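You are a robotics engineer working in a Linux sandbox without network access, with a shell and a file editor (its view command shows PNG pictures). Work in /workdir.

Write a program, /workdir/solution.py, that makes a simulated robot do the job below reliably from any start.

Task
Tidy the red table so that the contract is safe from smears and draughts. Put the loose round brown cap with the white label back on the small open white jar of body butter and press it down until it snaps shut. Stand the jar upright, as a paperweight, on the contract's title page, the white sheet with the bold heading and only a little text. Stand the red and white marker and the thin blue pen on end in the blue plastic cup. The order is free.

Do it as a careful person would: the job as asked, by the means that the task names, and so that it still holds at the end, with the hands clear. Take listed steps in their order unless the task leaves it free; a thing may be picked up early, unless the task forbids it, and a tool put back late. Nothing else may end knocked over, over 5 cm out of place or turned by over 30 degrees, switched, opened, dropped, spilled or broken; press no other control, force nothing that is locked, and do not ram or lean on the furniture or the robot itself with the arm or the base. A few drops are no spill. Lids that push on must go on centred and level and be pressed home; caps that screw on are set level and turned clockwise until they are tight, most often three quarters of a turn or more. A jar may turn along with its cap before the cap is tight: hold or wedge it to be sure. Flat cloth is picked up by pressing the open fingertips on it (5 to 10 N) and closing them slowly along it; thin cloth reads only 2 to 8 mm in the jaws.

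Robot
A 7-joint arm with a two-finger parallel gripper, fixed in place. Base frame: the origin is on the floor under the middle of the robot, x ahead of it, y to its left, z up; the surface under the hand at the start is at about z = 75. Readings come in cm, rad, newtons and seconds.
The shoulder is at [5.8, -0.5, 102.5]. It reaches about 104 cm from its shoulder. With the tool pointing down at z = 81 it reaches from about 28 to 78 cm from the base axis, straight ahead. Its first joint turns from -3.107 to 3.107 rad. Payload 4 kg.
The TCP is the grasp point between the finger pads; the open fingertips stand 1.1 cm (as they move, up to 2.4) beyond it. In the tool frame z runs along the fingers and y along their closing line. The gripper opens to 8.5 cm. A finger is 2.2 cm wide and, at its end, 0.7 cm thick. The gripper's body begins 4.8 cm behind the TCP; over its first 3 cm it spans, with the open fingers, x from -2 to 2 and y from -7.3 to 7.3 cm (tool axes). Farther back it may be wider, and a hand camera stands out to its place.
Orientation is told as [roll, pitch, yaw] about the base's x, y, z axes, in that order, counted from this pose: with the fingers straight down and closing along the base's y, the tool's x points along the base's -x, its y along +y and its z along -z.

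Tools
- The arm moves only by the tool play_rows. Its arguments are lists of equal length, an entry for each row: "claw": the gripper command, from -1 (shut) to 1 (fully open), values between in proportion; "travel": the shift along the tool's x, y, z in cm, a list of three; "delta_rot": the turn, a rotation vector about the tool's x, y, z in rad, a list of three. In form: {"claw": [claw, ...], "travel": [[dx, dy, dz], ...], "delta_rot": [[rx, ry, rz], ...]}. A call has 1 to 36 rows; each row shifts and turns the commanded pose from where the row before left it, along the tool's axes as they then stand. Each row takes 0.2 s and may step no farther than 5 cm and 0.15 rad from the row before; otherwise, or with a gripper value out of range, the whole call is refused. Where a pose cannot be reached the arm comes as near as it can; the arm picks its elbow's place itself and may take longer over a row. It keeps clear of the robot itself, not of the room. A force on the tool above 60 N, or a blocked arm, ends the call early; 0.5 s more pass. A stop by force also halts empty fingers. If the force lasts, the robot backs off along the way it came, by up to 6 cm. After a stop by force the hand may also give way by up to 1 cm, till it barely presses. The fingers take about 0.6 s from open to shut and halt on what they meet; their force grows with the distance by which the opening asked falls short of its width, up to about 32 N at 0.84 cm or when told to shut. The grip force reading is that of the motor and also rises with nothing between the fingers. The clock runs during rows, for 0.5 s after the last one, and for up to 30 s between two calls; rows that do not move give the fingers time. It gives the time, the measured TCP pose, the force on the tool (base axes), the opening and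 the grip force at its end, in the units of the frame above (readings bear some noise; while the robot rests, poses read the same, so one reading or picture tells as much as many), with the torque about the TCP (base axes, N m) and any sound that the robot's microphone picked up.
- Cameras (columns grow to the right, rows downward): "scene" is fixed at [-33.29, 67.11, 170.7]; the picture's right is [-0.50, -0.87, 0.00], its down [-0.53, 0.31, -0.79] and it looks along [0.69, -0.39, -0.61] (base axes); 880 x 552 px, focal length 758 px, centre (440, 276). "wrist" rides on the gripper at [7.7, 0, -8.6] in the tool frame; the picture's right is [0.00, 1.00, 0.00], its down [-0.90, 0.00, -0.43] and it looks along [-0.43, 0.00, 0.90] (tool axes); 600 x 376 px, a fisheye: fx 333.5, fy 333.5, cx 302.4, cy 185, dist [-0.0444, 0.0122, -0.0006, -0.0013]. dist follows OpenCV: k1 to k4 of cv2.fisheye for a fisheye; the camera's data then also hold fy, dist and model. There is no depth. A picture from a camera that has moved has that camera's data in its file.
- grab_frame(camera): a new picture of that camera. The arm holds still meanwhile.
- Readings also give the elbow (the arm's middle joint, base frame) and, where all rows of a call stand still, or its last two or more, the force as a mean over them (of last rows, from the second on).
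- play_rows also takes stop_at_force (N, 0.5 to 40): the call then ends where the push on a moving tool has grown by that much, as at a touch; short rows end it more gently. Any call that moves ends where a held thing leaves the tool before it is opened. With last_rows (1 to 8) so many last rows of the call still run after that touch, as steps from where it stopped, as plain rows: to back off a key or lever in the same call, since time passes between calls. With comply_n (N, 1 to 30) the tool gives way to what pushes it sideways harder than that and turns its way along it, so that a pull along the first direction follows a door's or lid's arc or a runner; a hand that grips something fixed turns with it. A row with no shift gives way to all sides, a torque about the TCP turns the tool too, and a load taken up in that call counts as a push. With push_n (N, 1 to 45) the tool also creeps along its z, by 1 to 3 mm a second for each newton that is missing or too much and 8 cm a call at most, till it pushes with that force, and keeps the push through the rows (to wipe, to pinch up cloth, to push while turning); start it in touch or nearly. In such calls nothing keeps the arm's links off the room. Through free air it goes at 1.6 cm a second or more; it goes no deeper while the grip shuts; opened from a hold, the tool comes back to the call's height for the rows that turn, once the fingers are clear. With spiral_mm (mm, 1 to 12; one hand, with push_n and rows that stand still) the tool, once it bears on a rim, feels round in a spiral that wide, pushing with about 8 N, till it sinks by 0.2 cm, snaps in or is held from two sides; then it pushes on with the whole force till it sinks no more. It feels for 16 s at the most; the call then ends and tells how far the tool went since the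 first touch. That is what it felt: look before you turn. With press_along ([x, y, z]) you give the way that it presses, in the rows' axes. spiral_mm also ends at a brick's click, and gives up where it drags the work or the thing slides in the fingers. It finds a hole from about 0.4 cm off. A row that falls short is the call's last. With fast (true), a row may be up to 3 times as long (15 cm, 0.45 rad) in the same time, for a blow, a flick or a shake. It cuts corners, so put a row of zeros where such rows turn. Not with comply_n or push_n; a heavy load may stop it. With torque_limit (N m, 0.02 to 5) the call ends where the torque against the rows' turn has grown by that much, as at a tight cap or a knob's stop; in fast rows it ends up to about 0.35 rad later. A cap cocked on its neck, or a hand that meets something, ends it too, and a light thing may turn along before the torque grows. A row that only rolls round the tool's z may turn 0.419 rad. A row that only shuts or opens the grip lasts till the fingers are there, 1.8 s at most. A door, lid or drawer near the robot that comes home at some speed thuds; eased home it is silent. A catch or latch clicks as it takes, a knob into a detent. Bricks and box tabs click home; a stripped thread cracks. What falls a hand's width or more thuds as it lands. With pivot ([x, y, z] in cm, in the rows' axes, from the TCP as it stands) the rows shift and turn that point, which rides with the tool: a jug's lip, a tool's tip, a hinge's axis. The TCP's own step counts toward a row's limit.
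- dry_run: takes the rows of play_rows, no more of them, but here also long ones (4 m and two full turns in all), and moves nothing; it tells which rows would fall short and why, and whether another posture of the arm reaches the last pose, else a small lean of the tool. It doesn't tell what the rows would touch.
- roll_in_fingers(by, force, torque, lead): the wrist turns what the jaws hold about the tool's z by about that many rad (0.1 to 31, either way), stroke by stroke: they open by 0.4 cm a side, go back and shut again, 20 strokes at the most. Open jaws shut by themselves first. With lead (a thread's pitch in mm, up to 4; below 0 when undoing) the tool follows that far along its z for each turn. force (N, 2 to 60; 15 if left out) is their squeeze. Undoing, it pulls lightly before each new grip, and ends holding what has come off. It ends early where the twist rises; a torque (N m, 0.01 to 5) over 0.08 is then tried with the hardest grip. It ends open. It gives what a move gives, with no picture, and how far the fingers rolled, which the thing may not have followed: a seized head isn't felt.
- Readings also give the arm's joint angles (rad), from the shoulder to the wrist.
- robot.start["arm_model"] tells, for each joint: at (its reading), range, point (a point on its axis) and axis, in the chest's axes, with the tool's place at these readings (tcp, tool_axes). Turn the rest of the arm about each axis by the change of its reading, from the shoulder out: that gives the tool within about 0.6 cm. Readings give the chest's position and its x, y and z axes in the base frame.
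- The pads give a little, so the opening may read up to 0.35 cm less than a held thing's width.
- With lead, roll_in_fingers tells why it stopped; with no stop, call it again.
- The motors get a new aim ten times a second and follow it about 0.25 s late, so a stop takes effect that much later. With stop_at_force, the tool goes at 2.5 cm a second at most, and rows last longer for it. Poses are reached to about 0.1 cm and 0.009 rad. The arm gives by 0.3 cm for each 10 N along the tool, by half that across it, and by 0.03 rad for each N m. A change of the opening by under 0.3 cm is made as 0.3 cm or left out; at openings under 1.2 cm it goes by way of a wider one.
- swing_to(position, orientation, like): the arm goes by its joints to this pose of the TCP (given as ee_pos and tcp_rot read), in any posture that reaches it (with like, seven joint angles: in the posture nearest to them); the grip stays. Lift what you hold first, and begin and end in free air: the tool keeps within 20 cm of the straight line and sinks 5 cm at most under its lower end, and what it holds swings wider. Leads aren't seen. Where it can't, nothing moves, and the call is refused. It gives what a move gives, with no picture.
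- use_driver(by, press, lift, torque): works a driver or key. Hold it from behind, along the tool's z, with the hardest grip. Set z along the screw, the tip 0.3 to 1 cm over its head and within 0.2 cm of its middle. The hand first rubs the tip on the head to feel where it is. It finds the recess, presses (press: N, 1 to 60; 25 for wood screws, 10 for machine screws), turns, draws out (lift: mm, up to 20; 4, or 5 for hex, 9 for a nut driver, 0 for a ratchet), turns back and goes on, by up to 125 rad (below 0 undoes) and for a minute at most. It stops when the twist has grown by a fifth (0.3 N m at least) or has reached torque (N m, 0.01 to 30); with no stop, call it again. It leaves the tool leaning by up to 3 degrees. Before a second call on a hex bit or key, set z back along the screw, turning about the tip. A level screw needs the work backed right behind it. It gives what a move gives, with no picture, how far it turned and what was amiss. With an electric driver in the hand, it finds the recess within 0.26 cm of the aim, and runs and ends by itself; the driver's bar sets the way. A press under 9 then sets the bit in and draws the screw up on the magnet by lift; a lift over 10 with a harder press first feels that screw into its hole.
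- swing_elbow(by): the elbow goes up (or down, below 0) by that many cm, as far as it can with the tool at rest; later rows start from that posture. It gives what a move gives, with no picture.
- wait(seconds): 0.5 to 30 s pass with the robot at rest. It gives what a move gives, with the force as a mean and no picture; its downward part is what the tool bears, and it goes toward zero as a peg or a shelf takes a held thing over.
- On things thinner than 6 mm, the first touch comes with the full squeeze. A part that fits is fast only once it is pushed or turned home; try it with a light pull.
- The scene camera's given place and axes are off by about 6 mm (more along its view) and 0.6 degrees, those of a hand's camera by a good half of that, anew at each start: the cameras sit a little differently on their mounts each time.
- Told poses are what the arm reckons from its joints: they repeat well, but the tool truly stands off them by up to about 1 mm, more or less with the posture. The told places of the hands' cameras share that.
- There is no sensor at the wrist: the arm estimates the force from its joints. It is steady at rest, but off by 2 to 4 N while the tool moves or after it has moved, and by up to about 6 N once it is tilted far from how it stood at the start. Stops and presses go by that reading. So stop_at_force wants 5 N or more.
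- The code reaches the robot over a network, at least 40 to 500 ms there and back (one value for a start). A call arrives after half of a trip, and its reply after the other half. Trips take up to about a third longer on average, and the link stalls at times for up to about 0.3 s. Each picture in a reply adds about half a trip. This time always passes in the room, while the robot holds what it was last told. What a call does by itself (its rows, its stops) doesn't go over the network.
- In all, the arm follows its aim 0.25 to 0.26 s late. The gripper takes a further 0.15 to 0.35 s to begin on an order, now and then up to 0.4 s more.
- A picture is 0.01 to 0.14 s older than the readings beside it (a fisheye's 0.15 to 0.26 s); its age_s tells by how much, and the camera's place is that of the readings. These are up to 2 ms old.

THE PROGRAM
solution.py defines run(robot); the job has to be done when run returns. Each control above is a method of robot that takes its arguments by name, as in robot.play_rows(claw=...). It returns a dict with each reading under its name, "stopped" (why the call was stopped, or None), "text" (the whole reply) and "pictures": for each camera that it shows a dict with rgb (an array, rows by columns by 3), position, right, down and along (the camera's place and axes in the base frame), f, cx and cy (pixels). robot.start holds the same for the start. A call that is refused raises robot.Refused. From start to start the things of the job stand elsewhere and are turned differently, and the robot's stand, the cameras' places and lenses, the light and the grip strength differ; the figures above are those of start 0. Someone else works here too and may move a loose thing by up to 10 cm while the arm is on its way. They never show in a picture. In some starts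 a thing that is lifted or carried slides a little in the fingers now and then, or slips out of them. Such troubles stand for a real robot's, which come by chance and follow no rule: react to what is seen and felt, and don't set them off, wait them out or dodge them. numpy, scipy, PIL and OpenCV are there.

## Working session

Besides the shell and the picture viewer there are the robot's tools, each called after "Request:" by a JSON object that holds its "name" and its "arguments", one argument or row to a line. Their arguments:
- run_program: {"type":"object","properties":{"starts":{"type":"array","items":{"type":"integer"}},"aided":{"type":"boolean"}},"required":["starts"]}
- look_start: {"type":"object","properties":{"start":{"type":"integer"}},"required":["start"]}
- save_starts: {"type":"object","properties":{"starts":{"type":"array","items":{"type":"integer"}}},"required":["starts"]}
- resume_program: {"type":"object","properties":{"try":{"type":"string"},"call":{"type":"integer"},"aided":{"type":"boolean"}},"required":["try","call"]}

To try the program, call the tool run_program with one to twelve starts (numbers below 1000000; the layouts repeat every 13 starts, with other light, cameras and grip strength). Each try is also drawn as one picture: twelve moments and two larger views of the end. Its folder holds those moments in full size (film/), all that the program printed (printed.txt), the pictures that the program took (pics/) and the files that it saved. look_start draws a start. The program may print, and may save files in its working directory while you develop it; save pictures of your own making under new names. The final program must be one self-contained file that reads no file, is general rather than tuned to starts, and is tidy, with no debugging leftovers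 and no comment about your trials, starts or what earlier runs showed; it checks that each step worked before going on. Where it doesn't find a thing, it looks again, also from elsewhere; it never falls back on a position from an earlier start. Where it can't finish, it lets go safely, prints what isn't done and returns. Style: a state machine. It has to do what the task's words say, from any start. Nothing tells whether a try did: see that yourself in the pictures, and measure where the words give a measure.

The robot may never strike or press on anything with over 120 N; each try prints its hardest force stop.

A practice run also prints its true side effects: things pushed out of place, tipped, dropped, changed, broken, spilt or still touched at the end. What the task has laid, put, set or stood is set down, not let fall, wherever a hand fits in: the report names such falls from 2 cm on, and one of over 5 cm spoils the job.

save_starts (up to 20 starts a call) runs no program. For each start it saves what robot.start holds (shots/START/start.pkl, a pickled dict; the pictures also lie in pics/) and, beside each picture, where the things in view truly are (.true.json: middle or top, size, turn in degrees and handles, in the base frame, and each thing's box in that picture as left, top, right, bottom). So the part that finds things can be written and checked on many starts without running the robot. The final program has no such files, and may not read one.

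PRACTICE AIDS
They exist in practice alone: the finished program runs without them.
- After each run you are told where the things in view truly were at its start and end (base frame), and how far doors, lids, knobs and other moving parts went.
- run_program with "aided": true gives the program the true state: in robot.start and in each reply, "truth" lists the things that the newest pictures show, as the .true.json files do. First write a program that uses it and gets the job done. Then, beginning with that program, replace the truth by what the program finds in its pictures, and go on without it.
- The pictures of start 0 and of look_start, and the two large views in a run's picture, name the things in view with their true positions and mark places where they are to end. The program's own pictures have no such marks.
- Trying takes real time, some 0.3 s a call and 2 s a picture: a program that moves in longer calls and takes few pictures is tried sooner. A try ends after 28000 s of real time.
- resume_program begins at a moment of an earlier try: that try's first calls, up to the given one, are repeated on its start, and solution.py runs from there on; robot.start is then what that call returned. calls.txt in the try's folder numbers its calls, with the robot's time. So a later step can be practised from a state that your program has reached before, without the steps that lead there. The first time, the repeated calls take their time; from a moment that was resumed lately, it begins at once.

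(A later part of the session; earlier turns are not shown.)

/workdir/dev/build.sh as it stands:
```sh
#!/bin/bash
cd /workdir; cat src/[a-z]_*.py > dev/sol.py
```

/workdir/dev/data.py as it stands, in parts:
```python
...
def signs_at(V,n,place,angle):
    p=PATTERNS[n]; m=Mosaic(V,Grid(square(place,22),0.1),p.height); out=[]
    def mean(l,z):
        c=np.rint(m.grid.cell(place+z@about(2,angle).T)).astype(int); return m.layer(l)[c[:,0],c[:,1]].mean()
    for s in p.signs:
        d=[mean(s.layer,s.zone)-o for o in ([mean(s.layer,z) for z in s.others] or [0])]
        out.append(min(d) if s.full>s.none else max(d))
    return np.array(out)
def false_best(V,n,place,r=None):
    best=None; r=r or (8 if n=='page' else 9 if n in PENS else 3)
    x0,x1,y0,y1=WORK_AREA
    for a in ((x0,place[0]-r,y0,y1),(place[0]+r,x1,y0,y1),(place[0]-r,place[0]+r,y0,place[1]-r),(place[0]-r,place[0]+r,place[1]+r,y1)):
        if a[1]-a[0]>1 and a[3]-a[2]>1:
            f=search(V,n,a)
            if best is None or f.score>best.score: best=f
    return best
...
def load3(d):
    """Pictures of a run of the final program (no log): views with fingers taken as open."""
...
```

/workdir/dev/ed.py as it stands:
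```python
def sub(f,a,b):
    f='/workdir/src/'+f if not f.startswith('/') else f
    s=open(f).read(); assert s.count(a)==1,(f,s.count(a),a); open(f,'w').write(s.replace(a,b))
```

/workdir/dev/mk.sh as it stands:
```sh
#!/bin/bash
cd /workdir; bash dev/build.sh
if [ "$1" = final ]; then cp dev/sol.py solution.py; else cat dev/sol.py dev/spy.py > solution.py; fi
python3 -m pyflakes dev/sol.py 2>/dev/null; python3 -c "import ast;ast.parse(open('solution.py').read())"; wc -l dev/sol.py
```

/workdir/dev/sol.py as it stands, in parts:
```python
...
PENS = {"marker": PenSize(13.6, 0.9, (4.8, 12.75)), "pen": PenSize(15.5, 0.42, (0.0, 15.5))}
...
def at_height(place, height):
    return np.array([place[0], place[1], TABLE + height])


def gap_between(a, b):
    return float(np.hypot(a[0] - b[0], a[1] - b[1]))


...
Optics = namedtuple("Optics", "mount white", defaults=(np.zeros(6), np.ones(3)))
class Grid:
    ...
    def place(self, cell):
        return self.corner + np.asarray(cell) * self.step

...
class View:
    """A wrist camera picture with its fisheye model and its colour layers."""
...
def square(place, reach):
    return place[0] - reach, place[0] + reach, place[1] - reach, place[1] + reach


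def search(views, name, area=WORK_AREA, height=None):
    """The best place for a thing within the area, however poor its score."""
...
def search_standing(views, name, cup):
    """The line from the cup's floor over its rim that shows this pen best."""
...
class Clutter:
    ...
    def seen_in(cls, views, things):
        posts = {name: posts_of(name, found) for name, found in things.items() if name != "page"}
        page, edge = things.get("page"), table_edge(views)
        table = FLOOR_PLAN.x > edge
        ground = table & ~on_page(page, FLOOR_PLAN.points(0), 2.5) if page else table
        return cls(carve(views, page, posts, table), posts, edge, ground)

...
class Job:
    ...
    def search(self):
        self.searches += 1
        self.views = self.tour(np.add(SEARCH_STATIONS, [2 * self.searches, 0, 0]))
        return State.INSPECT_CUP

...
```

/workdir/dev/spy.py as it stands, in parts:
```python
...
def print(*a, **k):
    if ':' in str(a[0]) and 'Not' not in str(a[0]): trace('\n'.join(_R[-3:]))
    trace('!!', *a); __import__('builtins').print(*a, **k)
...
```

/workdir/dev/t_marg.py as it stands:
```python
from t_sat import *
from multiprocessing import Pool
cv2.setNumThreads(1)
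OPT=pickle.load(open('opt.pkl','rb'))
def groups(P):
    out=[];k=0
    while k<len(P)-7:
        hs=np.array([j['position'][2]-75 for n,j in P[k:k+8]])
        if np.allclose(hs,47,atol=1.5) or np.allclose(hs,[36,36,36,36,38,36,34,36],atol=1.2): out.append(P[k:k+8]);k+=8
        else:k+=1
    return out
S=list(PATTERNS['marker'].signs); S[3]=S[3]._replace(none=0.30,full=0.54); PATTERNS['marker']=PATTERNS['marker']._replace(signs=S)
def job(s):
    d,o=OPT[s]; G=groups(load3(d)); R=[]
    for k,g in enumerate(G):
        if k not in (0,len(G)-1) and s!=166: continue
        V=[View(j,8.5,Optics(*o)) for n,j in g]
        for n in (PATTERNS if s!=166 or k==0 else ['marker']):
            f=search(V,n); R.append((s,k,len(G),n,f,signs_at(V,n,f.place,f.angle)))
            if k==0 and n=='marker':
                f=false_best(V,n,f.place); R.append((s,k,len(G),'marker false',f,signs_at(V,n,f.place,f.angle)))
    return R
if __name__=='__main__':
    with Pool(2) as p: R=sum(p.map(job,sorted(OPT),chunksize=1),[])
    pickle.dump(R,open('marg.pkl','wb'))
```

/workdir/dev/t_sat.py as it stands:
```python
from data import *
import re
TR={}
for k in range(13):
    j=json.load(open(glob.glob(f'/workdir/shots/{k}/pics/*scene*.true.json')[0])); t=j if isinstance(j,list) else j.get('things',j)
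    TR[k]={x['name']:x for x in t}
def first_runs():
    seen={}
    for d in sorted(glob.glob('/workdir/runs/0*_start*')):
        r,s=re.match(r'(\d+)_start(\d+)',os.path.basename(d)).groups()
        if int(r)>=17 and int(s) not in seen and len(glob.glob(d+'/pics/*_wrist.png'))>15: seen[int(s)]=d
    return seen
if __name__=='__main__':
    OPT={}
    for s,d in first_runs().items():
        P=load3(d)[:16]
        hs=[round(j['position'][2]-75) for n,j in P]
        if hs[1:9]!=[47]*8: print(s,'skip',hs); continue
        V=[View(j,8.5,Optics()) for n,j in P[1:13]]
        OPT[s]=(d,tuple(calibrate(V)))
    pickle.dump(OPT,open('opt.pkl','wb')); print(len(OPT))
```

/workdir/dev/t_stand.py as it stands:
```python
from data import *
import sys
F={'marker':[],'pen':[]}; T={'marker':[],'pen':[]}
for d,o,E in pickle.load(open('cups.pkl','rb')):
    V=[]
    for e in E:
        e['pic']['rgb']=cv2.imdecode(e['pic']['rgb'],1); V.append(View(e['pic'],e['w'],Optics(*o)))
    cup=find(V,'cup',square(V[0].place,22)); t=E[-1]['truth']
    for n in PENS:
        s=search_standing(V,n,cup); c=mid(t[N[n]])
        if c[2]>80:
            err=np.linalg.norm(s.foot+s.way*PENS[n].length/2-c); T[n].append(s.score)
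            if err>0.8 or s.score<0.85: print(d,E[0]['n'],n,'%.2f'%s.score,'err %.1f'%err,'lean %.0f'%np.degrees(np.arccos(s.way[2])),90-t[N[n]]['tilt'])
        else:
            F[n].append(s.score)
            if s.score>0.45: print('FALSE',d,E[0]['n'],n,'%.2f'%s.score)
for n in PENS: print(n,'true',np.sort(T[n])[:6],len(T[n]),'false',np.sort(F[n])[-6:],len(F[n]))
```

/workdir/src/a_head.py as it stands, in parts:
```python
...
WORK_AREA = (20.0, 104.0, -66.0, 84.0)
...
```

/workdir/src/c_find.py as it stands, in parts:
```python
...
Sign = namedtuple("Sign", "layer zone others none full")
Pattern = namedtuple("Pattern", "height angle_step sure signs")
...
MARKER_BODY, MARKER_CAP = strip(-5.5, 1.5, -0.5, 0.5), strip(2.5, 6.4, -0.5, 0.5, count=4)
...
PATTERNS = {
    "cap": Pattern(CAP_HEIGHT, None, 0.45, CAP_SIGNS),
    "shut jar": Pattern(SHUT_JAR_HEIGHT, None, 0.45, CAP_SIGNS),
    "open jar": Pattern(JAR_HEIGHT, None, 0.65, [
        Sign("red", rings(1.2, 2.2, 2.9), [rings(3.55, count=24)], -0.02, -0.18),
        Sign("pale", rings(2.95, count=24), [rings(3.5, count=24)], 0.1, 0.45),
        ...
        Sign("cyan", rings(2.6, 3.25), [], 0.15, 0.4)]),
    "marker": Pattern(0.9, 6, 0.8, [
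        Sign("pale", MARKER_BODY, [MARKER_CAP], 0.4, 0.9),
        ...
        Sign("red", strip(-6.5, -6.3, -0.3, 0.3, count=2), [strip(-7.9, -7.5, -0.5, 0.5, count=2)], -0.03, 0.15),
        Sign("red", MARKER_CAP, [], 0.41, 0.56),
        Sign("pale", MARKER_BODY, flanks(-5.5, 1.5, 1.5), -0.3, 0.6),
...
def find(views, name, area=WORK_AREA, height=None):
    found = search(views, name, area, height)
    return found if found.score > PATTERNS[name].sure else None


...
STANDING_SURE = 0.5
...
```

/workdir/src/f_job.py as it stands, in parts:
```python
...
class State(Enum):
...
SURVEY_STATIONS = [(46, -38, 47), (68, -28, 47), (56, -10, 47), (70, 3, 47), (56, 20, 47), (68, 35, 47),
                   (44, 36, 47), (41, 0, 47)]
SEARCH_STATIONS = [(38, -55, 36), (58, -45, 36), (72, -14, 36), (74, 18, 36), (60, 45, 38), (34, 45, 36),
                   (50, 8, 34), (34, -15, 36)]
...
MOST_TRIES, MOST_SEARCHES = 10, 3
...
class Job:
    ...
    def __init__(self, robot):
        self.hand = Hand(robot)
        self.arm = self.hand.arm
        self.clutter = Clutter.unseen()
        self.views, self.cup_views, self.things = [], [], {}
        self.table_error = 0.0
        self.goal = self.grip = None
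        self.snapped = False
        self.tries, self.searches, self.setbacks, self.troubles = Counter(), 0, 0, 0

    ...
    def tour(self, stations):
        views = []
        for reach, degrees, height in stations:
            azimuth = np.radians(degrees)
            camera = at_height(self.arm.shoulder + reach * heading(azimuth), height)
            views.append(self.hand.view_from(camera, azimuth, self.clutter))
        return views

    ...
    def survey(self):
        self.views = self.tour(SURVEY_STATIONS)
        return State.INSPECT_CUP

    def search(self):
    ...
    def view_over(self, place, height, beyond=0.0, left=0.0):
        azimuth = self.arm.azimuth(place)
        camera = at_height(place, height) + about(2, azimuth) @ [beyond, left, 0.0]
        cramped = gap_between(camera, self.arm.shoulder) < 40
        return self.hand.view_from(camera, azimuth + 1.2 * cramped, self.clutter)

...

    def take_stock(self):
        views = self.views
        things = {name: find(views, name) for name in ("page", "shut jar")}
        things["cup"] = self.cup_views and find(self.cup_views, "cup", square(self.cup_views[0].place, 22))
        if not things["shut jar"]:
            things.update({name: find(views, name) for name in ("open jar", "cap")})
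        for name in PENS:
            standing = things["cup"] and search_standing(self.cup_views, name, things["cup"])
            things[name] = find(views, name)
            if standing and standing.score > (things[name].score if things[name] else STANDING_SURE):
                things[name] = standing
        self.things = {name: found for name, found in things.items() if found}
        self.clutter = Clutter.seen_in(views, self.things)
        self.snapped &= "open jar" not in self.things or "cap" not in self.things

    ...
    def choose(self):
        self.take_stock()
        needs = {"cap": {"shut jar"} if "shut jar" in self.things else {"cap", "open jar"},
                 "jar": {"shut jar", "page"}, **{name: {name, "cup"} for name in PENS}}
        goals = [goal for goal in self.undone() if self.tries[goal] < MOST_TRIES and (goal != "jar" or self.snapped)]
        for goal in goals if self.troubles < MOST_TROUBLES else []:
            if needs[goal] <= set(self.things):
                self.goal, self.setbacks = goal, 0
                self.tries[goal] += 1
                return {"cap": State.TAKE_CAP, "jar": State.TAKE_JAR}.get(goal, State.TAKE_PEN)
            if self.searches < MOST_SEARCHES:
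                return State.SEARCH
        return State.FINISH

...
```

```bash
cd /workdir/dev; cat > t_marg3.py <<'EOF'
from t_marg import *
sol.WORK_AREA=(20.,98.,-66.,84.)
import data; data.WORK_AREA=sol.WORK_AREA
def job(s):
    d,o=OPT[s]; P=load3(d); G=groups(P); R=[]
    c=at_height(TR[s%13]['marker pen']['centre'],0)
    for k,g in enumerate(G):
        if k not in (0,len(G)-1) and s!=166: continue
        V=[View(j,8.5,Optics(*o)) for n,j in g]
        f=search(V,'marker',square(c,1.5))
        if f.score>0.65: R.append((s,k,'true',f,signs_at(V,'marker',f.place,f.angle))); f=false_best(V,'marker',c,14)
        else: f=search(V,'marker',sol.WORK_AREA)
        R.append((s,k,'false',f,signs_at(V,'marker',f.place,f.angle)))
    for n,j in P:
        p=np.array(j['position'])
        if 26<p[2]-75<38 and gap_between(p,c)<(14 if s%13==10 else 8) and n>50:
            V=[View(j,8.5,Optics(*o))]; f=search(V,'marker',square(c,1.5))
            if f.score>0.6: R.append((s,n,'close',f,signs_at(V,'marker',f.place,f.angle)))
    return R
if __name__=='__main__':
    with Pool(2) as p: R=sum(p.map(job,sorted(OPT),chunksize=1),[])
    pickle.dump(R,open('marg3.pkl','wb'))
    for kind,sg in (('true',1),('close',1),('false',-1)):
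        rows=sorted([r for r in R if r[2]==kind],key=lambda r:sg*r[3].score); print(kind,len(rows))
        for r in rows[:12]: print('  ',r[0],r[1],'%.2f'%r[3].score,r[3].place[:2].round(),r[4])
EOF
time OMP_NUM_THREADS=1 OPENBLAS_NUM_THREADS=1 python3 t_marg3.py 2>&1 | tail -45
```

```text
true 64
   166 4 0.83 [62. 10.] [ 0.74  0.11  0.08  0.42  0.46  0.03 -0.03 -0.01]
   166 3 0.83 [62. 10.] [ 0.79  0.11  0.07  0.42  0.42  0.03 -0.03 -0.02]
   166 5 0.83 [62. 10.] [ 0.79  0.09  0.1   0.42  0.58  0.02 -0.02 -0.01]
   166 6 0.86 [62. 10.] [ 0.8   0.11  0.09  0.42  0.52  0.03 -0.03 -0.02]
   166 2 0.86 [62. 10.] [ 0.82  0.11  0.09  0.43  0.52  0.03 -0.03 -0.02]
   166 1 0.88 [62. 10.] [ 0.71  0.11  0.1   0.44  0.75  0.   -0.01 -0.  ]
   166 0 0.89 [62. 10.] [ 0.82  0.13  0.09  0.42  0.57  0.03 -0.03 -0.01]
   140 0 0.90 [62. 11.] [ 0.86  0.12  0.08  0.44  0.54  0.04 -0.04 -0.01]
   153 0 0.92 [62. 11.] [ 0.72  0.11  0.17  0.48  0.71  0.02 -0.02 -0.  ]
   10 0 0.95 [62. 10.] [ 0.79  0.11  0.16  0.51  0.82  0.03 -0.04  0.02]
   0 0 0.96 [65. -3.] [ 0.83  0.14  0.1   0.53  0.67  0.01 -0.02  0.04]
   168 0 0.96 [60.  0.] [ 0.85  0.16  0.08  0.55  0.68  0.01 -0.02  0.04]
close 115
   131 255 0.65 [72. -2.] [ 0.86  0.11 -0.    0.5   0.83  0.17 -0.18  0.01]
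   166 213 0.95 [62. 10.] [ 0.65  0.13  0.17  0.48  1.02  0.01 -0.01  0.01]
   166 286 0.96 [61. 10.] [ 0.68  0.13  0.22  0.48  1.03  0.   -0.01  0.  ]
   166 250 0.97 [61. 10.] [ 0.68  0.13  0.2   0.49  1.03  0.   -0.    0.01]
   166 125 0.97 [62. 10.] [ 0.7   0.13  0.23  0.47  0.96 -0.   -0.    0.  ]
   166 295 0.97 [62. 10.] [ 0.81  0.13  0.19  0.48  0.96 -0.01  0.   -0.02]
   140 56 0.98 [62. 11.] [ 0.97  0.1   0.21  0.5   0.67  0.04 -0.05 -0.02]
   166 56 0.98 [62. 10.] [ 0.82  0.13  0.21  0.48  0.96 -0.   -0.   -0.02]
   166 259 0.98 [61. 10.] [ 0.74  0.15  0.17  0.49  0.94 -0.   -0.    0.  ]
   166 222 0.99 [62. 10.] [ 0.72  0.15  0.21  0.48  0.92 -0.   -0.    0.  ]
   166 185 0.99 [62. 10.] [ 1.08  0.11  0.15  0.51  0.87  0.01 -0.01 -0.03]
   166 292 0.99 [62. 10.] [ 0.87  0.19  0.1   0.48  0.71  0.01 -0.01 -0.  ]
false 117
   7 0 0.72 [ 96. -35.] [ 0.78  0.13  0.09  0.34  0.12  0.07 -0.1   0.02]
   158 0 0.72 [ 95. -39.] [ 0.96  0.21  0.09  0.35  0.01  0.07 -0.1   0.07]
   158 7 0.72 [ 94. -39.] [ 0.98  0.23  0.08  0.34  0.03  0.08 -0.1   0.07]
   145 4 0.72 [93.  5.] [ 0.75  0.09  0.11  0.38 -0.03  0.01 -0.01  0.01]
   7 4 0.72 [ 96. -35.] [ 0.84  0.13  0.11  0.33  0.2   0.07 -0.1   0.02]
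   142 0 0.72 [81.  1.] [ 1.17  0.09  0.24  0.34 -0.06  0.01 -0.01  0.02]
   163 4 0.70 [ 97. -35.] [ 0.89  0.12  0.06  0.34  0.12  0.08 -0.14  0.09]
   142 8 0.69 [90.  1.] [ 1.22  0.15 -0.    0.39  0.03  0.01 -0.01  0.03]
   163 0 0.69 [90. -3.] [ 1.06  0.17 -0.    0.37  0.04  0.02 -0.02  0.03]
   2 9 0.69 [91. 21.] [ 0.82  0.12  0.24  0.35 -0.16  0.04 -0.06  0.05]
   11 0 0.69 [54. 53.] [ 0.89  0.11  0.01  0.47  0.09  0.05 -0.05  0.11]
   11 14 0.68 [54. 53.] [ 0.93  0.09  0.01  0.47  0.09  0.05 -0.05  0.11]
real	4m5.481s
user	7m15.579s
sys	0m11.199s
```

```bash
cd /workdir/dev; cat > t_marg4.py <<'EOF'
from t_marg import *
def job(s):
    d,o=OPT[s]; P=load3(d); R=[]
    hs=np.array([j['position'][2]-75 for n,j in P])
    ks=[k for k in range(len(P)-2) if np.allclose(hs[k:k+3],37,atol=0.6)]
    for k in ks[:1]+ks[-2:]:
        V=[View(j,8.5,Optics(*o)) for n,j in P[k:k+3]]
        cup=search(V,'cup',square(V[0].place,22))
        R.append((s,ks.index(k)-len(ks) if k!=ks[0] else 0,cup.score,*[search_standing(V,n,cup).score for n in PENS]))
    return R
if __name__=='__main__':
    with Pool(2) as p: R=np.array(sum(p.map(job,sorted(OPT),chunksize=1),[]))
    print('cup',R[np.argsort(R[:,2])[:6]][:,:3].tolist())
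    for i,n in ((3,'marker'),(4,'pen')):
        a=R[R[:,1]==0]; print(n,'empty cup, highest',np.sort(a[:,i])[-5:])
        a=R[R[:,1]==-1]; a=a[np.argsort(a[:,i])[:8]]; print(n,'end, lowest',[(int(x[0]),round(x[i],2)) for x in a])
    a=R[R[:,1]==-2]; print('pen score with only the marker in',np.sort(a[:,4])[-10:]); print('marker then',np.sort(a[:,3])[:8])
EOF
time OMP_NUM_THREADS=1 OPENBLAS_NUM_THREADS=1 python3 t_marg4.py 2>&1 | tail; grep -n "def view_from" -A28 ../src/e_hand.py; cat ed.py
```

```text
cup [[147.0, -1.0, 0.9640028807757508], [164.0, -1.0, 0.9654206150528096], [150.0, -1.0, 0.9730588492365311], [168.0, -1.0, 0.9731299120421381], [158.0, -1.0, 0.9739411080554814], [173.0, -1.0, 0.9803531957904763]]
marker empty cup, highest [0.1  0.11 0.11 0.11 0.12]
marker end, lowest [(166, np.float64(0.0)), (0, np.float64(0.01)), (3, np.float64(0.09)), (173, np.float64(0.65)), (153, np.float64(0.71)), (135, np.float64(0.8)), (163, np.float64(0.81)), (144, np.float64(0.82))]
pen empty cup, highest [0.27 0.27 0.28 0.29 0.35]
pen end, lowest [(3, np.float64(0.17)), (0, np.float64(0.19)), (172, np.float64(0.6)), (130, np.float64(0.63)), (133, np.float64(0.63)), (169, np.float64(0.67)), (144, np.float64(0.67)), (167, np.float64(0.69))]
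pen score with only the marker in [0.32 0.33 0.33 0.33 0.34 0.36 0.37 0.39 0.43 0.45]
marker then [0.   0.03 0.09 0.53 0.74 0.81 0.81 0.84]
140:    def view_from(self, camera, azimuth, clutter):
141-        """A picture straight down from this place of the camera."""
142-        axes = tool_axes(azimuth, CAMERA_LEAN)
143-        self.travel(self.arm.drawn_in(camera - axes @ CAMERA_IN_TOOL, axes), axes, clutter)
144-        return self.look()
def sub(f,a,b):
    f='/workdir/src/'+f if not f.startswith('/') else f
    s=open(f).read(); assert s.count(a)==1,(f,s.count(a),a); open(f,'w').write(s.replace(a,b))
real	1m32.286s
user	2m35.053s
sys	0m7.209s
```

```bash
cd /workdir/dev; python3 t_stand.py | tail -3; grep -n "STANDING_SURE\|searches\|WORK_AREA" ../src/*.py spy.py faults.py; sed -n 95,140p ../src/e_hand.py
```

```text
025_start142 552 pen 0.83 err 0.2 lean 10 9
marker true [0.68 0.71 0.73 0.8  0.81 0.84] 47 false [0.11 0.11 0.11 0.11 0.11 0.11] 74
pen true [0.63 0.63 0.72 0.75 0.77 0.78] 18 false [0.32 0.33 0.34 0.35 0.37 0.43] 103
../src/a_head.py:27:WORK_AREA = (20.0, 104.0, -66.0, 84.0)
../src/c_find.py:125:def search(views, name, area=WORK_AREA, height=None):
../src/c_find.py:134:def find(views, name, area=WORK_AREA, height=None):
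../src/c_find.py:178:STANDING_SURE = 0.5
../src/d_clutter.py:4:FLOOR_PLAN = Grid(WORK_AREA, 0.6)
../src/d_clutter.py:74:        return cls(np.full(FLOOR_PLAN.x.shape, TALLEST), {}, WORK_AREA[0], np.zeros(FLOOR_PLAN.x.shape, bool))
../src/f_job.py:50:        self.tries, self.searches, self.setbacks, self.troubles = Counter(), 0, 0, 0
../src/f_job.py:88:        self.searches += 1
../src/f_job.py:89:        self.views = self.tour(np.add(SEARCH_STATIONS, [2 * self.searches, 0, 0]))
../src/f_job.py:113:            if standing and standing.score > (things[name].score if things[name] else STANDING_SURE):
../src/f_job.py:135:            if self.searches < MOST_SEARCHES:
        return self.place[2] - place[2]

    def press(self, forces, deepest):
        """Push down, harder and harder, until a snap is heard or the hand sinks to that level; then ease off."""
        down = (-UP @ self.axes).tolist()
        for force in forces:
            if "snap" not in self.heard and self.place[2] > deepest:
                self.stay(5, push_n=force, press_along=down)
        self.stay(7, push_n=2, press_along=down)
        return "snap" in self.heard

    def rise_to(self, level):
        if self.place[2] < level - 0.5:
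            self.move(self.arm.drawn_in(np.array([*self.place[:2], level]), self.axes))

    def travel(self, place, axes, clutter):
        """Go to a pose in free air by the joints, as low as the clutter allows."""
        for level in min(self.place[2], place[2]) + np.array([0, 5, 10, 16, 23, 30]):
            self.rise_to(level)
            over = self.arm.drawn_in(np.array([*place[:2], level]), axes) if level > place[2] else place
            route = np.linspace(self.joints, self.arm.posture(over, axes), 24)
            if clutter.gaps(*self.arm.pose(route), self.balls(), table=True).min() > 3.0:
                break
        else:
            raise Trouble("there is no free way for the arm")
        places, turns = self.arm.pose(route)
        places[-1], turns[-1] = over, axes
        legs = int(np.abs(route[-1] - route[0])[:6].max() / 1.0) + 1
        for leg in np.array_split(np.arange(len(route)), legs):
            if not self.swing(places[leg[-1]], turns[leg[-1]], route[leg[-1]]):
                self.follow(zip(places[leg], turns[leg]))
            if self.stopped or not self.keeps_load():
                raise Trouble("the arm was stopped or lost its load on the way")
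        if np.linalg.norm(place - self.place) > 0.3:
            self.move(place, axes)

    def swing(self, place, axes, posture):
        """Tells whether the robot took the order."""
        angles = Rotation.from_matrix(axes @ POINTING_DOWN).as_euler("xyz")
        try:
            self.note(self.robot.swing_to(position=place.tolist(), orientation=angles.tolist(), like=posture.tolist()))
        except self.robot.Refused:
            return False
        return True

    def view_from(self, camera, azimuth, clutter):
```

```bash
cd /workdir/dev; python3 - <<'EOF'
from ed import sub
sub('a_head.py','WORK_AREA = (20.0, 104.0, -66.0, 84.0)\n','WORK_AREA = (20.0, 104.0, -66.0, 84.0)\nWITHIN_REACH = (20.0, 98.0, -66.0, 84.0)\n')
sub('c_find.py','def search(views, name, area=WORK_AREA,','def search(views, name, area=WITHIN_REACH,')
sub('c_find.py','def find(views, name, area=WORK_AREA,','def find(views, name, area=WITHIN_REACH,')
sub('c_find.py','"marker": Pattern(0.9, 6, 0.8, [','"marker": Pattern(0.9, 6, 0.75, [')
sub('c_find.py','Sign("red", MARKER_CAP, [], 0.41, 0.56),','Sign("red", MARKER_CAP, [], 0.34, 0.54),')
sub('c_find.py','STANDING_SURE = 0.5','STANDING_SURE = {"marker": 0.35, "pen": 0.5}')
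sub('f_job.py','''        self.views, self.cup_views, self.things = [], [], {}
''','''        self.views, self.cup_views = [], []
        self.things, self.close_finds, self.missing = {}, {}, set()
''')
sub('f_job.py','self.tries, self.searches, self.setbacks, self.troubles = Counter(), 0, 0, 0','self.tries, self.searches, self.setbacks, self.troubles = Counter(), Counter(), 0, 0')
sub('f_job.py','''        self.views = self.tour(SURVEY_STATIONS)
        return State.INSPECT_CUP
''','''        self.views, self.close_finds = self.tour(SURVEY_STATIONS), {}
        return State.INSPECT_CUP
''')
sub('f_job.py','''        self.searches += 1
        self.views = self.tour(np.add(SEARCH_STATIONS, [2 * self.searches, 0, 0]))
''','''        """Look from other places, then from near by at the likeliest spot for each missing thing."""
        self.searches[self.goal] += 1
        self.views = self.tour(np.add(SEARCH_STATIONS, [2 * self.searches[self.goal], 0, 0]))
        for name in self.missing:
            guess = search(self.views, name)
            if 0.6 < guess.score / PATTERNS[name].sure <= 1:
                self.close_finds[name] = find([self.view_over(guess.place, 30)], name, square(guess.place, 4))
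''')
sub('f_job.py','''    def take_stock(self):
        views = self.views
        things = {name: find(views, name) for name in ("page", "shut jar")}
''','''    def locate(self, name):
        return find(self.views, name) or self.close_finds.get(name)

    def take_stock(self):
        things = {name: self.locate(name) for name in ("page", "shut jar")}
''')
sub('f_job.py','things.update({name: find(views, name) for name','things.update({name: self.locate(name) for name')
sub('f_job.py','''            things[name] = find(views, name)
            if standing and standing.score > (things[name].score if things[name] else STANDING_SURE):
                things[name] = standing
''','''            lying = self.locate(name)
            bar = STANDING_SURE[name] * (lying.score / PATTERNS[name].sure if lying else 1.0)
            things[name] = standing if standing and standing.score > bar else lying
''')
sub('f_job.py','Clutter.seen_in(views, self.things)','Clutter.seen_in(self.views, self.things)')
sub('f_job.py','''            if needs[goal] <= set(self.things):
                self.goal, self.setbacks = goal, 0
                self.tries[goal] += 1
                return {"cap": State.TAKE_CAP, "jar": State.TAKE_JAR}.get(goal, State.TAKE_PEN)
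            if self.searches < MOST_SEARCHES:
''','''            self.goal, self.missing = goal, needs[goal] - set(self.things)
            if not self.missing:
                self.tries[goal] += 1
                self.searches[goal] = self.setbacks = 0
                return {"cap": State.TAKE_CAP, "jar": State.TAKE_JAR}.get(goal, State.TAKE_PEN)
            if self.searches[goal] < MOST_SEARCHES:
''')
EOF
cat spy.py; cat tr.sh; head -30 faults.py
```

```text
# ======================================================================= development only
import pickle, traceback, time as _time
_NAMES = {'cap': 'jar cap', 'shut jar': 'jar cap', 'open jar': 'body butter jar', 'cup': 'plastic cup', 'marker': 'marker pen', 'pen': 'pen', 'page': 'title contract sheet'}
_T = []; _R = []
def trace(*a): _T.append(' '.join(str(x) for x in a))
def print(*a, **k):
    if ':' in str(a[0]) and 'Not' not in str(a[0]): trace('\n'.join(_R[-3:]))
    trace('!!', *a); __import__('builtins').print(*a, **k)
class Spy:
    def __init__(s, robot):
        s.robot = robot; s.start = robot.start; s.Refused = robot.Refused; s.log = []; s.truth = {}; s.last = robot.start; s.job = None; s.tag = ''; s.n = 0
        s.take(robot.start)
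    def take(s, r):
        for t in r.get('truth', []) or []: s.truth[t['name']] = t
        if 'ee_pos' in r: s.last = r
    def __getattr__(s, n):
        def call(**k):
            s.n += 1
            try: r = getattr(s.robot, n)(**k)
            except s.Refused as e: trace('   refused', s.n, n, str(e)[:80]); raise
            s.take(r)
            if 'ee_pos' in r: _R.append(f"      {s.n} {n} {r['ee_pos']} {r['tcp_rot']} w{r['gripper_width']} g{r['grasp_force']} F{r['wrist_force']} {'travel' in k and np.sum(k['travel'], 0)} {r['text'][-90:] if r.get('stopped') else ''}")
            if r.get('stopped') or r.get('heard') or 'out of reach' in r['text']:
                trace('   call', s.n, r.get('clock'), n, r.get('ee_pos'), 'w', r.get('gripper_width'), 'F', r.get('wrist_force'), str(r.get('stopped'))[8:60], r.get('heard'), 'SHORT' * ('out of reach' in r['text']))
            if n == 'grab_frame':
                j = s.job; g = j.grip
                pic = dict(r['pictures'][k['camera']]); pic['rgb'] = cv2.imencode('.png', pic['rgb'])[1]
                s.log.append(dict(tag=s.tag, n=s.n, goal=j.goal, pic=pic, ee=s.last['ee_pos'], rot=s.last['tcp_rot'], w=s.last['gripper_width'], truth=dict(s.truth), fresh=[t['name'] for t in r.get('truth', []) or []], grip=tuple(g) if g and j.hand.load_width else None))
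            return r
        return call
def run(robot):
    np.set_printoptions(precision=2, suppress=True, linewidth=200)
    spy = Spy(robot); job = spy.job = Job(spy)
    def wrap_state(name):
        f = getattr(job, name)
        def g():
            spy.tag = name; t = _time.process_time()
            r = f()
            if name == 'choose':
                trace('stock', spy.n, spy.last['clock'], ' | '.join(f"{k} {v.score:.2f} " + (f"lean {np.degrees(np.arccos(v.way[2])):.0f}" if isinstance(v, Standing) else str(v.place[:2])) for k, v in job.things.items()), '->', r.name, job.goal)
            if False:
                G = job.grip; trace('  ', name, spy.n, 'w', job.hand.opening, 'lean %.2f' % G.lean, 'anchor', G.anchor, 'az %.0f' % np.degrees(azimuth_of(G.axes[:, 0])), 'tilt %.2f' % G.axes[2, 1])
            return r
        setattr(job, name, g)
    for st in State:
        if st is not State.END: wrap_state(st.name.lower())
    gr = job.hand.grasp
    def grasp(G):
        try: gr(G)
        finally: trace('  grasp', spy.n, job.goal, 'w', job.hand.opening, 'g', spy.last['grasp_force'], 'z %.2f' % G.place[2], 'lean %.2f' % G.lean, 'anchor', G.anchor, 'az %.0f' % np.degrees(azimuth_of(G.axes[:, 0])), 'tilt %.2f' % G.axes[2, 1], 'MAKESHIFT' if G.makeshift else '')
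    job.hand.grasp = grasp
    fp = job.pen_in_hand
    def pen_in_hand(v, sure):
        if sure < 0.2: spy.log[-1]['tag'] = 'entry'
        a = job.grip; h = held_pen(v, job.goal, job.hand.place, job.hand.axes, a); trace('   held' if sure > 0.2 else '   entry', '%.2f' % h.score, h.foot - a.anchor)
        return fp(v, sure)
    job.pen_in_hand = pen_in_hand
    ca = job.carry
    def carry(*a, **k):
        h = job.hand; t = wrap(azimuth_of(h.axes[:, 0]) - job.arm.azimuth(h.place))
        if abs(t - h.joints[6]) > 1: trace('   branch', '%.2f' % t, h.joints)
        ca(*a, **k)
        if np.minimum(h.joints - job.arm.limits[:, 0], job.arm.limits[:, 1] - h.joints).min() < 0.08: trace('   near limit', h.joints)
    job.carry = carry
    sd = job.hand.set_down
    def set_down(*a, **k):
        r = sd(*a, **k); trace('   set_down %.2f' % r); return r
    job.hand.set_down = set_down
    try: job.run()
    except Exception: trace(traceback.format_exc()); print('CRASH', traceback.format_exc().splitlines()[-1])
    print('end', spy.n, spy.last['clock'], 'cpu %.0f' % _time.process_time())
    open('trace.txt', 'w').write('\n'.join(_T) + '\n')
    pickle.dump(dict(log=spy.log, optics=tuple(job.hand.optics)), open('log.pkl', 'wb'))
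#!/bin/bash
for d in "$@"; do echo == $d; sed 's/page [^|]*| //; s/play_rows//; s/in row//; s/[0-9]*: the force on the tool changed.*None/touch/' /workdir/runs/$d/trace.txt | grep -v "touch $" | cut -c1-200; done

# fault injection, chosen by the start pose
_FAULTS = {(49.21, -30.27): 'offset', (44.49, 11.61): 'deaf', (47.4, 26.57): 'tap', (48.2, -15.43): 'loose', (51.19, -18.13): 'letgo', (54.19, -4.36): 'letgopen', (42.25, 9.66): 'bigoffset', (49.93, 14.04): 'jartrouble'}
_Job = Job
class Job(_Job):
    def __init__(s, robot):
        super().__init__(robot); s.fault = _FAULTS.get(tuple(robot.start['ee_pos'][:2])); s.once = True; print('fault', s.fault)
        if s.fault == 'deaf':
            note = s.hand.note
            def deaf(r):
                r = dict(r)
                if s.once: r['heard'] = None
                note(r)
            s.hand.note = deaf
    def first(s, *f):
        if s.fault in f and s.once: s.once = False; return True
    def choose(s):
        r = super().choose()
        if s.fault == 'deaf' and s.tries['cap'] > 1: s.once = False
        if s.fault == 'letgopen': return r if s.goal != 'pen' else State.END
        if s.fault == 'jartrouble': return r if s.goal in ('cap', 'jar') else State.END
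        return r if s.goal == 'cap' else State.END
    def label_in_hand(s, v):
        l = super().label_in_hand(v)
        if s.first('offset'): l = l + [0.45, 0, 0]
        if s.first('bigoffset'): l = l + [0.5, 0.7, 0]
        if s.first('letgo'): s.setbacks = 5; raise Trouble('injected')
        return l
    def press_cap(s):
        if s.first('tap'): s.leave(FULL_OPEN); return State.TAP_CAP
```

```bash
cd /workdir; cat > dev/dim.py <<'EOF'

_DIM = []
_search = search
def search(views, name, *a, **k):
    f = _search(views, name, *a, **k)
    if _DIM and len(views) == 8 and name in ('marker', 'page', 'open jar', 'pen'): f = f._replace(score=min(f.score, 0.9 * PATTERNS[name].sure))
    return f
_run = run
def run(robot):
    if tuple(robot.start['ee_pos'][:2]) == (49.21, -30.27): _DIM.append(1)
    _run(robot)
EOF
bash dev/mk.sh; cat dev/dim.py >> solution.py
```

```text
1493 dev/sol.py
```

Request:
{"name": "run_program", "arguments": {
  "starts": [166,0]
}}

```text
start 166: the program ran to its end; ended at 601 s after 342 calls; force stops 0; side effects: none; picture: runs/033_start166/film.png
truly, at the start (base frame, cm): body butter jar middle [34.8, 22.4, 77.5], turned -60.0 degrees; title contract sheet middle [55.2, 58.5, 75.1], its own corners [[52.9, 40.5, 75.1], [71.4, 50.3, 75.1], [57.5, 76.5, 75.1], [39.0, 66.7, 75.0]], 100% lying open; marker pen middle [61.5, 10.3, 75.9], turned 167.0 degrees; cup blue top [55.8, 19.5, 75.9], turned 155.0 degrees; pen middle [45.8, -31.5, 75.4], turned -113.0 degrees; plastic cup middle [55.8, 19.5, 78.8], turned 155.0 degrees; jar cap middle [42.0, 4.0, 75.5], turned 0.0 degrees; mirror middle [40.8, 41.8, 76.1], turned 22.0 degrees; wrapped toilet roll middle [78.0, 10.0, 79.9], turned -15.0 degrees
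truly, at the end (base frame, cm): body butter jar middle [56.0, 58.7, 77.5], turned 31.0 degrees; title contract sheet middle [55.2, 58.5, 75.1], its own corners [[52.9, 40.5, 75.1], [71.4, 50.3, 75.1], [57.5, 76.5, 75.1], [39.0, 66.7, 75.0]], 100% lying open; marker pen middle [54.7, 21.4, 82.6], turned 76.0 degrees; cup blue top [55.7, 19.8, 75.9], turned 154.0 degrees; pen middle [58.2, 18.4, 83.6], turned 145.0 degrees; plastic cup middle [55.7, 19.8, 78.8], turned 154.0 degrees; mirror middle [40.8, 41.8, 76.1], turned 22.0 degrees; wrapped toilet roll middle [78.0, 10.0, 79.9], turned -15.0 degrees; jar cap middle [56.0, 58.7, 79.9], turned -180.0 degrees; middle contract sheet middle [55.6, 58.7, 75.1], its own corners [[52.1, 40.9, 75.1], [71.2, 49.4, 75.1], [59.2, 76.5, 75.0], [40.0, 68.0, 75.0]], 100% lying open; last contract sheet middle [56.2, 59.0, 75.0], its own corners [[55.5, 40.8, 75.0], [73.1, 52.3, 75.0], [56.9, 77.2, 75.0], [39.3, 65.7, 75.0]], 100% lying open; tissue strip middle [82.0, 36.5, 75.0], its own corners [[67.2, 31.1, 75.0], [97.2, 32.1, 75.0], [96.8, 41.9, 75.0], [66.8, 40.9, 75.0]], 100% lying open
truly, parts that move: roll wrapper turntable turns from 0 (shut) to 360 (open) degrees: 0 at the start, 0 to 0 on the way, 0 at the end; roll wrapper crank turns from 0 (shut) to 360 (open) degrees: 0 at the start, 0 to 0 on the way, 0 at the end
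end 342 600.4 cpu 57

start 0: the program ran to its end; ended at 1011 s after 547 calls; force stops 0; side effects: none; picture: runs/033_start0/film.png
truly, at the start (base frame, cm): body butter jar middle [51.4, 16.7, 77.5], turned 169.0 degrees; title contract sheet middle [60.2, 53.5, 75.1], its own corners [[57.9, 35.5, 75.1], [76.4, 45.3, 75.1], [62.5, 71.5, 75.1], [44.0, 61.7, 75.0]], 100% lying open; marker pen middle [65.0, -2.8, 75.9], turned -74.0 degrees; cup blue top [67.1, 12.2, 75.9], turned -47.0 degrees; pen middle [55.5, -7.9, 75.4], turned 101.0 degrees; plain toilet roll middle [69.0, -31.0, 79.9], turned 0.0 degrees; plain toilet roll middle [70.0, -19.0, 79.9], turned -150.0 degrees; plain toilet roll middle [81.0, -32.0, 79.9], turned 70.0 degrees; jar cap middle [47.0, -1.0, 75.5], turned 0.0 degrees; plain toilet roll middle [82.0, -19.5, 79.9], turned -80.0 degrees; roll wrapper turntable middle [79.0, -54.0, 80.7], turned to 0.0 degrees (shut 0.0, open 360.0)
truly, at the end (base frame, cm): body butter jar middle [60.3, 53.0, 77.5], turned -177.0 degrees; title contract sheet middle [60.2, 53.5, 75.1], its own corners [[57.9, 35.5, 75.1], [76.4, 45.3, 75.1], [62.5, 71.5, 75.1], [44.0, 61.7, 75.0]], 100% lying open; marker pen middle [69.2, 13.4, 82.7], turned -146.0 degrees; cup blue top [67.1, 12.0, 75.9], turned -46.0 degrees; pen middle [67.9, 9.6, 82.0], turned 106.0 degrees; plastic cup middle [67.1, 12.0, 78.8], turned -46.0 degrees; wrapped toilet roll middle [83.0, 5.0, 79.9], turned -15.0 degrees; mirror middle [45.8, 36.8, 76.1], turned 22.0 degrees; tissue strip middle [87.0, 31.5, 75.0], its own corners [[72.2, 26.1, 75.0], [102.2, 27.1, 75.0], [101.8, 36.9, 75.0], [71.8, 35.9, 75.0]], 100% lying open; wrapped toilet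 roll middle [95.0, 19.0, 79.9], turned -40.0 degrees; jar cap middle [60.3, 53.0, 79.9], turned 30.0 degrees; wrapped toilet roll middle [95.0, 7.0, 79.9], turned -65.0 degrees; middle contract sheet middle [60.6, 53.7, 75.1], its own corners [[57.0, 35.9, 75.1], [76.2, 44.4, 75.1], [64.1, 71.5, 75.0], [45.0, 63.0, 75.0]], 100% lying open; last contract sheet middle [61.2, 54.0, 75.0], its own corners [[60.5, 35.8, 75.0], [78.1, 47.3, 75.0], [61.9, 72.2, 75.0], [44.3, 60.7, 75.0]], 100% lying open; plain toilet roll middle [70.0, -19.0, 79.9], turned -150.0 degrees
truly, parts that move: roll wrapper turntable turns from 0 (shut) to 360 (open) degrees: 0 at the start, 0 to 0 on the way, 0 at the end; roll wrapper crank turns from 0 (shut) to 360 (open) degrees: 0 at the start, 0 to 0 on the way, 0 at the end
end 547 1010.5 cpu 119
```

```bash
cd /workdir; bash dev/tr.sh 033_start166 033_start0 | grep -v "set_down\|call"; bash dev/mk.sh final; cp solution.py dev/final_v3.py; awk 'length>120' solution.py | wc -l
```

```text
== 033_start166
stock 48 87.3 cup 1.12 [55.82 19.53] | open jar 1.02 [34.84 22.41] | cap 0.96 [42.11  4.02] | marker 0.87 [61.75 10.62] | pen 0.93 [ 45.78 -31.43] -> TAKE_CAP cap
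  grasp 58 cap w 7.2 g 43.4 z 76.68 lean 0.00 anchor [-0.01  0.    0.76] az -0 tilt 0.00 
stock 106 189.8 shut jar 1.00 [34.91 22.34] | cup 1.11 [55.78 19.48] | marker 0.85 [61.89 10.55] | pen 0.93 [ 45.78 -31.5 ] -> TAKE_JAR jar
  grasp 117 jar w 7.16 g 43.7 z 79.87 lean 0.35 anchor [ 0.22 -0.   -0.38] az -45 tilt 0.00 
stock 160 291.9 shut jar 0.72 [55.98 58.55] | cup 1.12 [55.85 19.49] | marker 0.85 [61.77 10.48] | pen 0.93 [ 45.78 -31.5 ] -> TAKE_PEN marker
  grasp 172 marker w 1.67 g 43.1 z 77.39 lean 0.00 anchor [-7.02 -0.    1.56] az -10 tilt 0.00 MAKESHIFT
stock 216 380.4 shut jar 0.73 [55.98 58.55] | cup 1.11 [55.84 19.52] | marker 0.88 [61.82  6.26] | pen 0.92 [ 45.78 -31.45] -> TAKE_PEN marker
  grasp 229 marker w 1.67 g 44.3 z 77.55 lean 0.20 anchor [-10.18  -0.     3.77] az -25 tilt 0.00 
   held 0.44 [-0.16  0.   -0.73]
   entry 0.83 [-0.5   0.    1.01]
stock 279 488.5 shut jar 0.73 [55.98 58.55] | cup 1.05 [55.56 19.91] | marker 0.55 lean 2 | pen 0.92 [ 45.78 -31.5 ] -> TAKE_PEN pen
  grasp 292 pen w 0.76 g 44.2 z 77.68 lean 0.30 anchor [-11.73   0.     5.98] az 66 tilt 0.00 
   held 0.88 [0.02 0.   0.08]
   entry 0.48 [-0.26  0.   -0.96]
stock 342 600.4 shut jar 0.73 [56.05 58.62] | cup 1.05 [55.69 19.85] | marker 0.56 lean 1 | pen 0.82 lean 9 -> FINISH pen
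!! end 342 600.4 cpu 57
== 033_start0
stock 48 98.5 cup 1.14 [67.13 12.29] | cap 0.96 [46.98 -0.92] -> SEARCH cap
stock 85 161.4 cup 1.14 [67.11 12.28] | open jar 1.18 [51.45 16.73] | cap 0.98 [47.05 -0.78] -> TAKE_CAP cap
  grasp 95 cap w 7.21 g 31.9 z 76.77 lean 0.00 anchor [-0.01  0.    0.85] az -0 tilt 0.00 
stock 143 263.2 shut jar 1.06 [51.48 16.71] | cup 1.14 [67.17 12.3 ] -> SEARCH jar
stock 181 329.7 shut jar 1.09 [51.32 16.71] | cup 1.14 [67.11 12.3 ] -> TAKE_JAR jar
  grasp 191 jar w 7.12 g 32.1 z 79.99 lean 0.35 anchor [ 0.11  0.   -0.29] az 30 tilt 0.00 
stock 234 426.2 shut jar 1.01 [60.25 52.99] | cup 1.15 [67.11 12.29] -> SEARCH jar
stock 272 492.2 shut jar 1.10 [60.25 52.94] | cup 1.14 [67.16 12.31] -> SEARCH marker
stock 309 559.4 shut jar 1.10 [60.32 53.01] | cup 1.14 [67.08 12.28] | marker 1.06 [65.16 -2.61] -> TAKE_PEN marker
  grasp 321 marker w 1.68 g 32.3 z 77.56 lean 0.30 anchor [-9.91 -0.    4.84] az 105 tilt 0.00 
   held 0.94 [0.05 0.   0.16]
   entry 0.91 [0.06 0.   0.2 ]
stock 372 682.0 shut jar 1.02 [60.25 52.92] | cup 1.03 [67.14 12.36] | marker 0.97 lean 7 -> SEARCH jar
stock 410 752.2 shut jar 1.10 [60.32 53.01] | cup 1.03 [67.18 12.31] | marker 0.96 lean 9 -> SEARCH pen
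stock 447 817.9 shut jar 1.10 [60.32 53.01] | cup 1.03 [67.14 12.3 ] | marker 0.96 lean 9 | pen 1.14 [55.63 -7.73] -> TAKE_PEN pen
  grasp 459 pen w 0.76 g 31.9 z 77.67 lean 0.30 anchor [-11.7    0.     5.97] az -78 tilt 0.00 
   held 0.84 [0.08 0.   0.25]
   entry 0.71 [0.04 0.   0.13]
stock 509 940.0 shut jar 1.02 [60.25 52.92] | cup 0.99 [67.15 12.14] | marker 0.96 lean 9 | pen 0.78 lean 36 -> SEARCH jar
stock 547 1010.5 shut jar 1.10 [60.32 53.01] | cup 0.99 [67.16 12.08] | marker 0.97 lean 9 | pen 0.79 lean 36 -> FINISH jar
!! end 547 1010.5 cpu 119
1493 dev/sol.py
0
```

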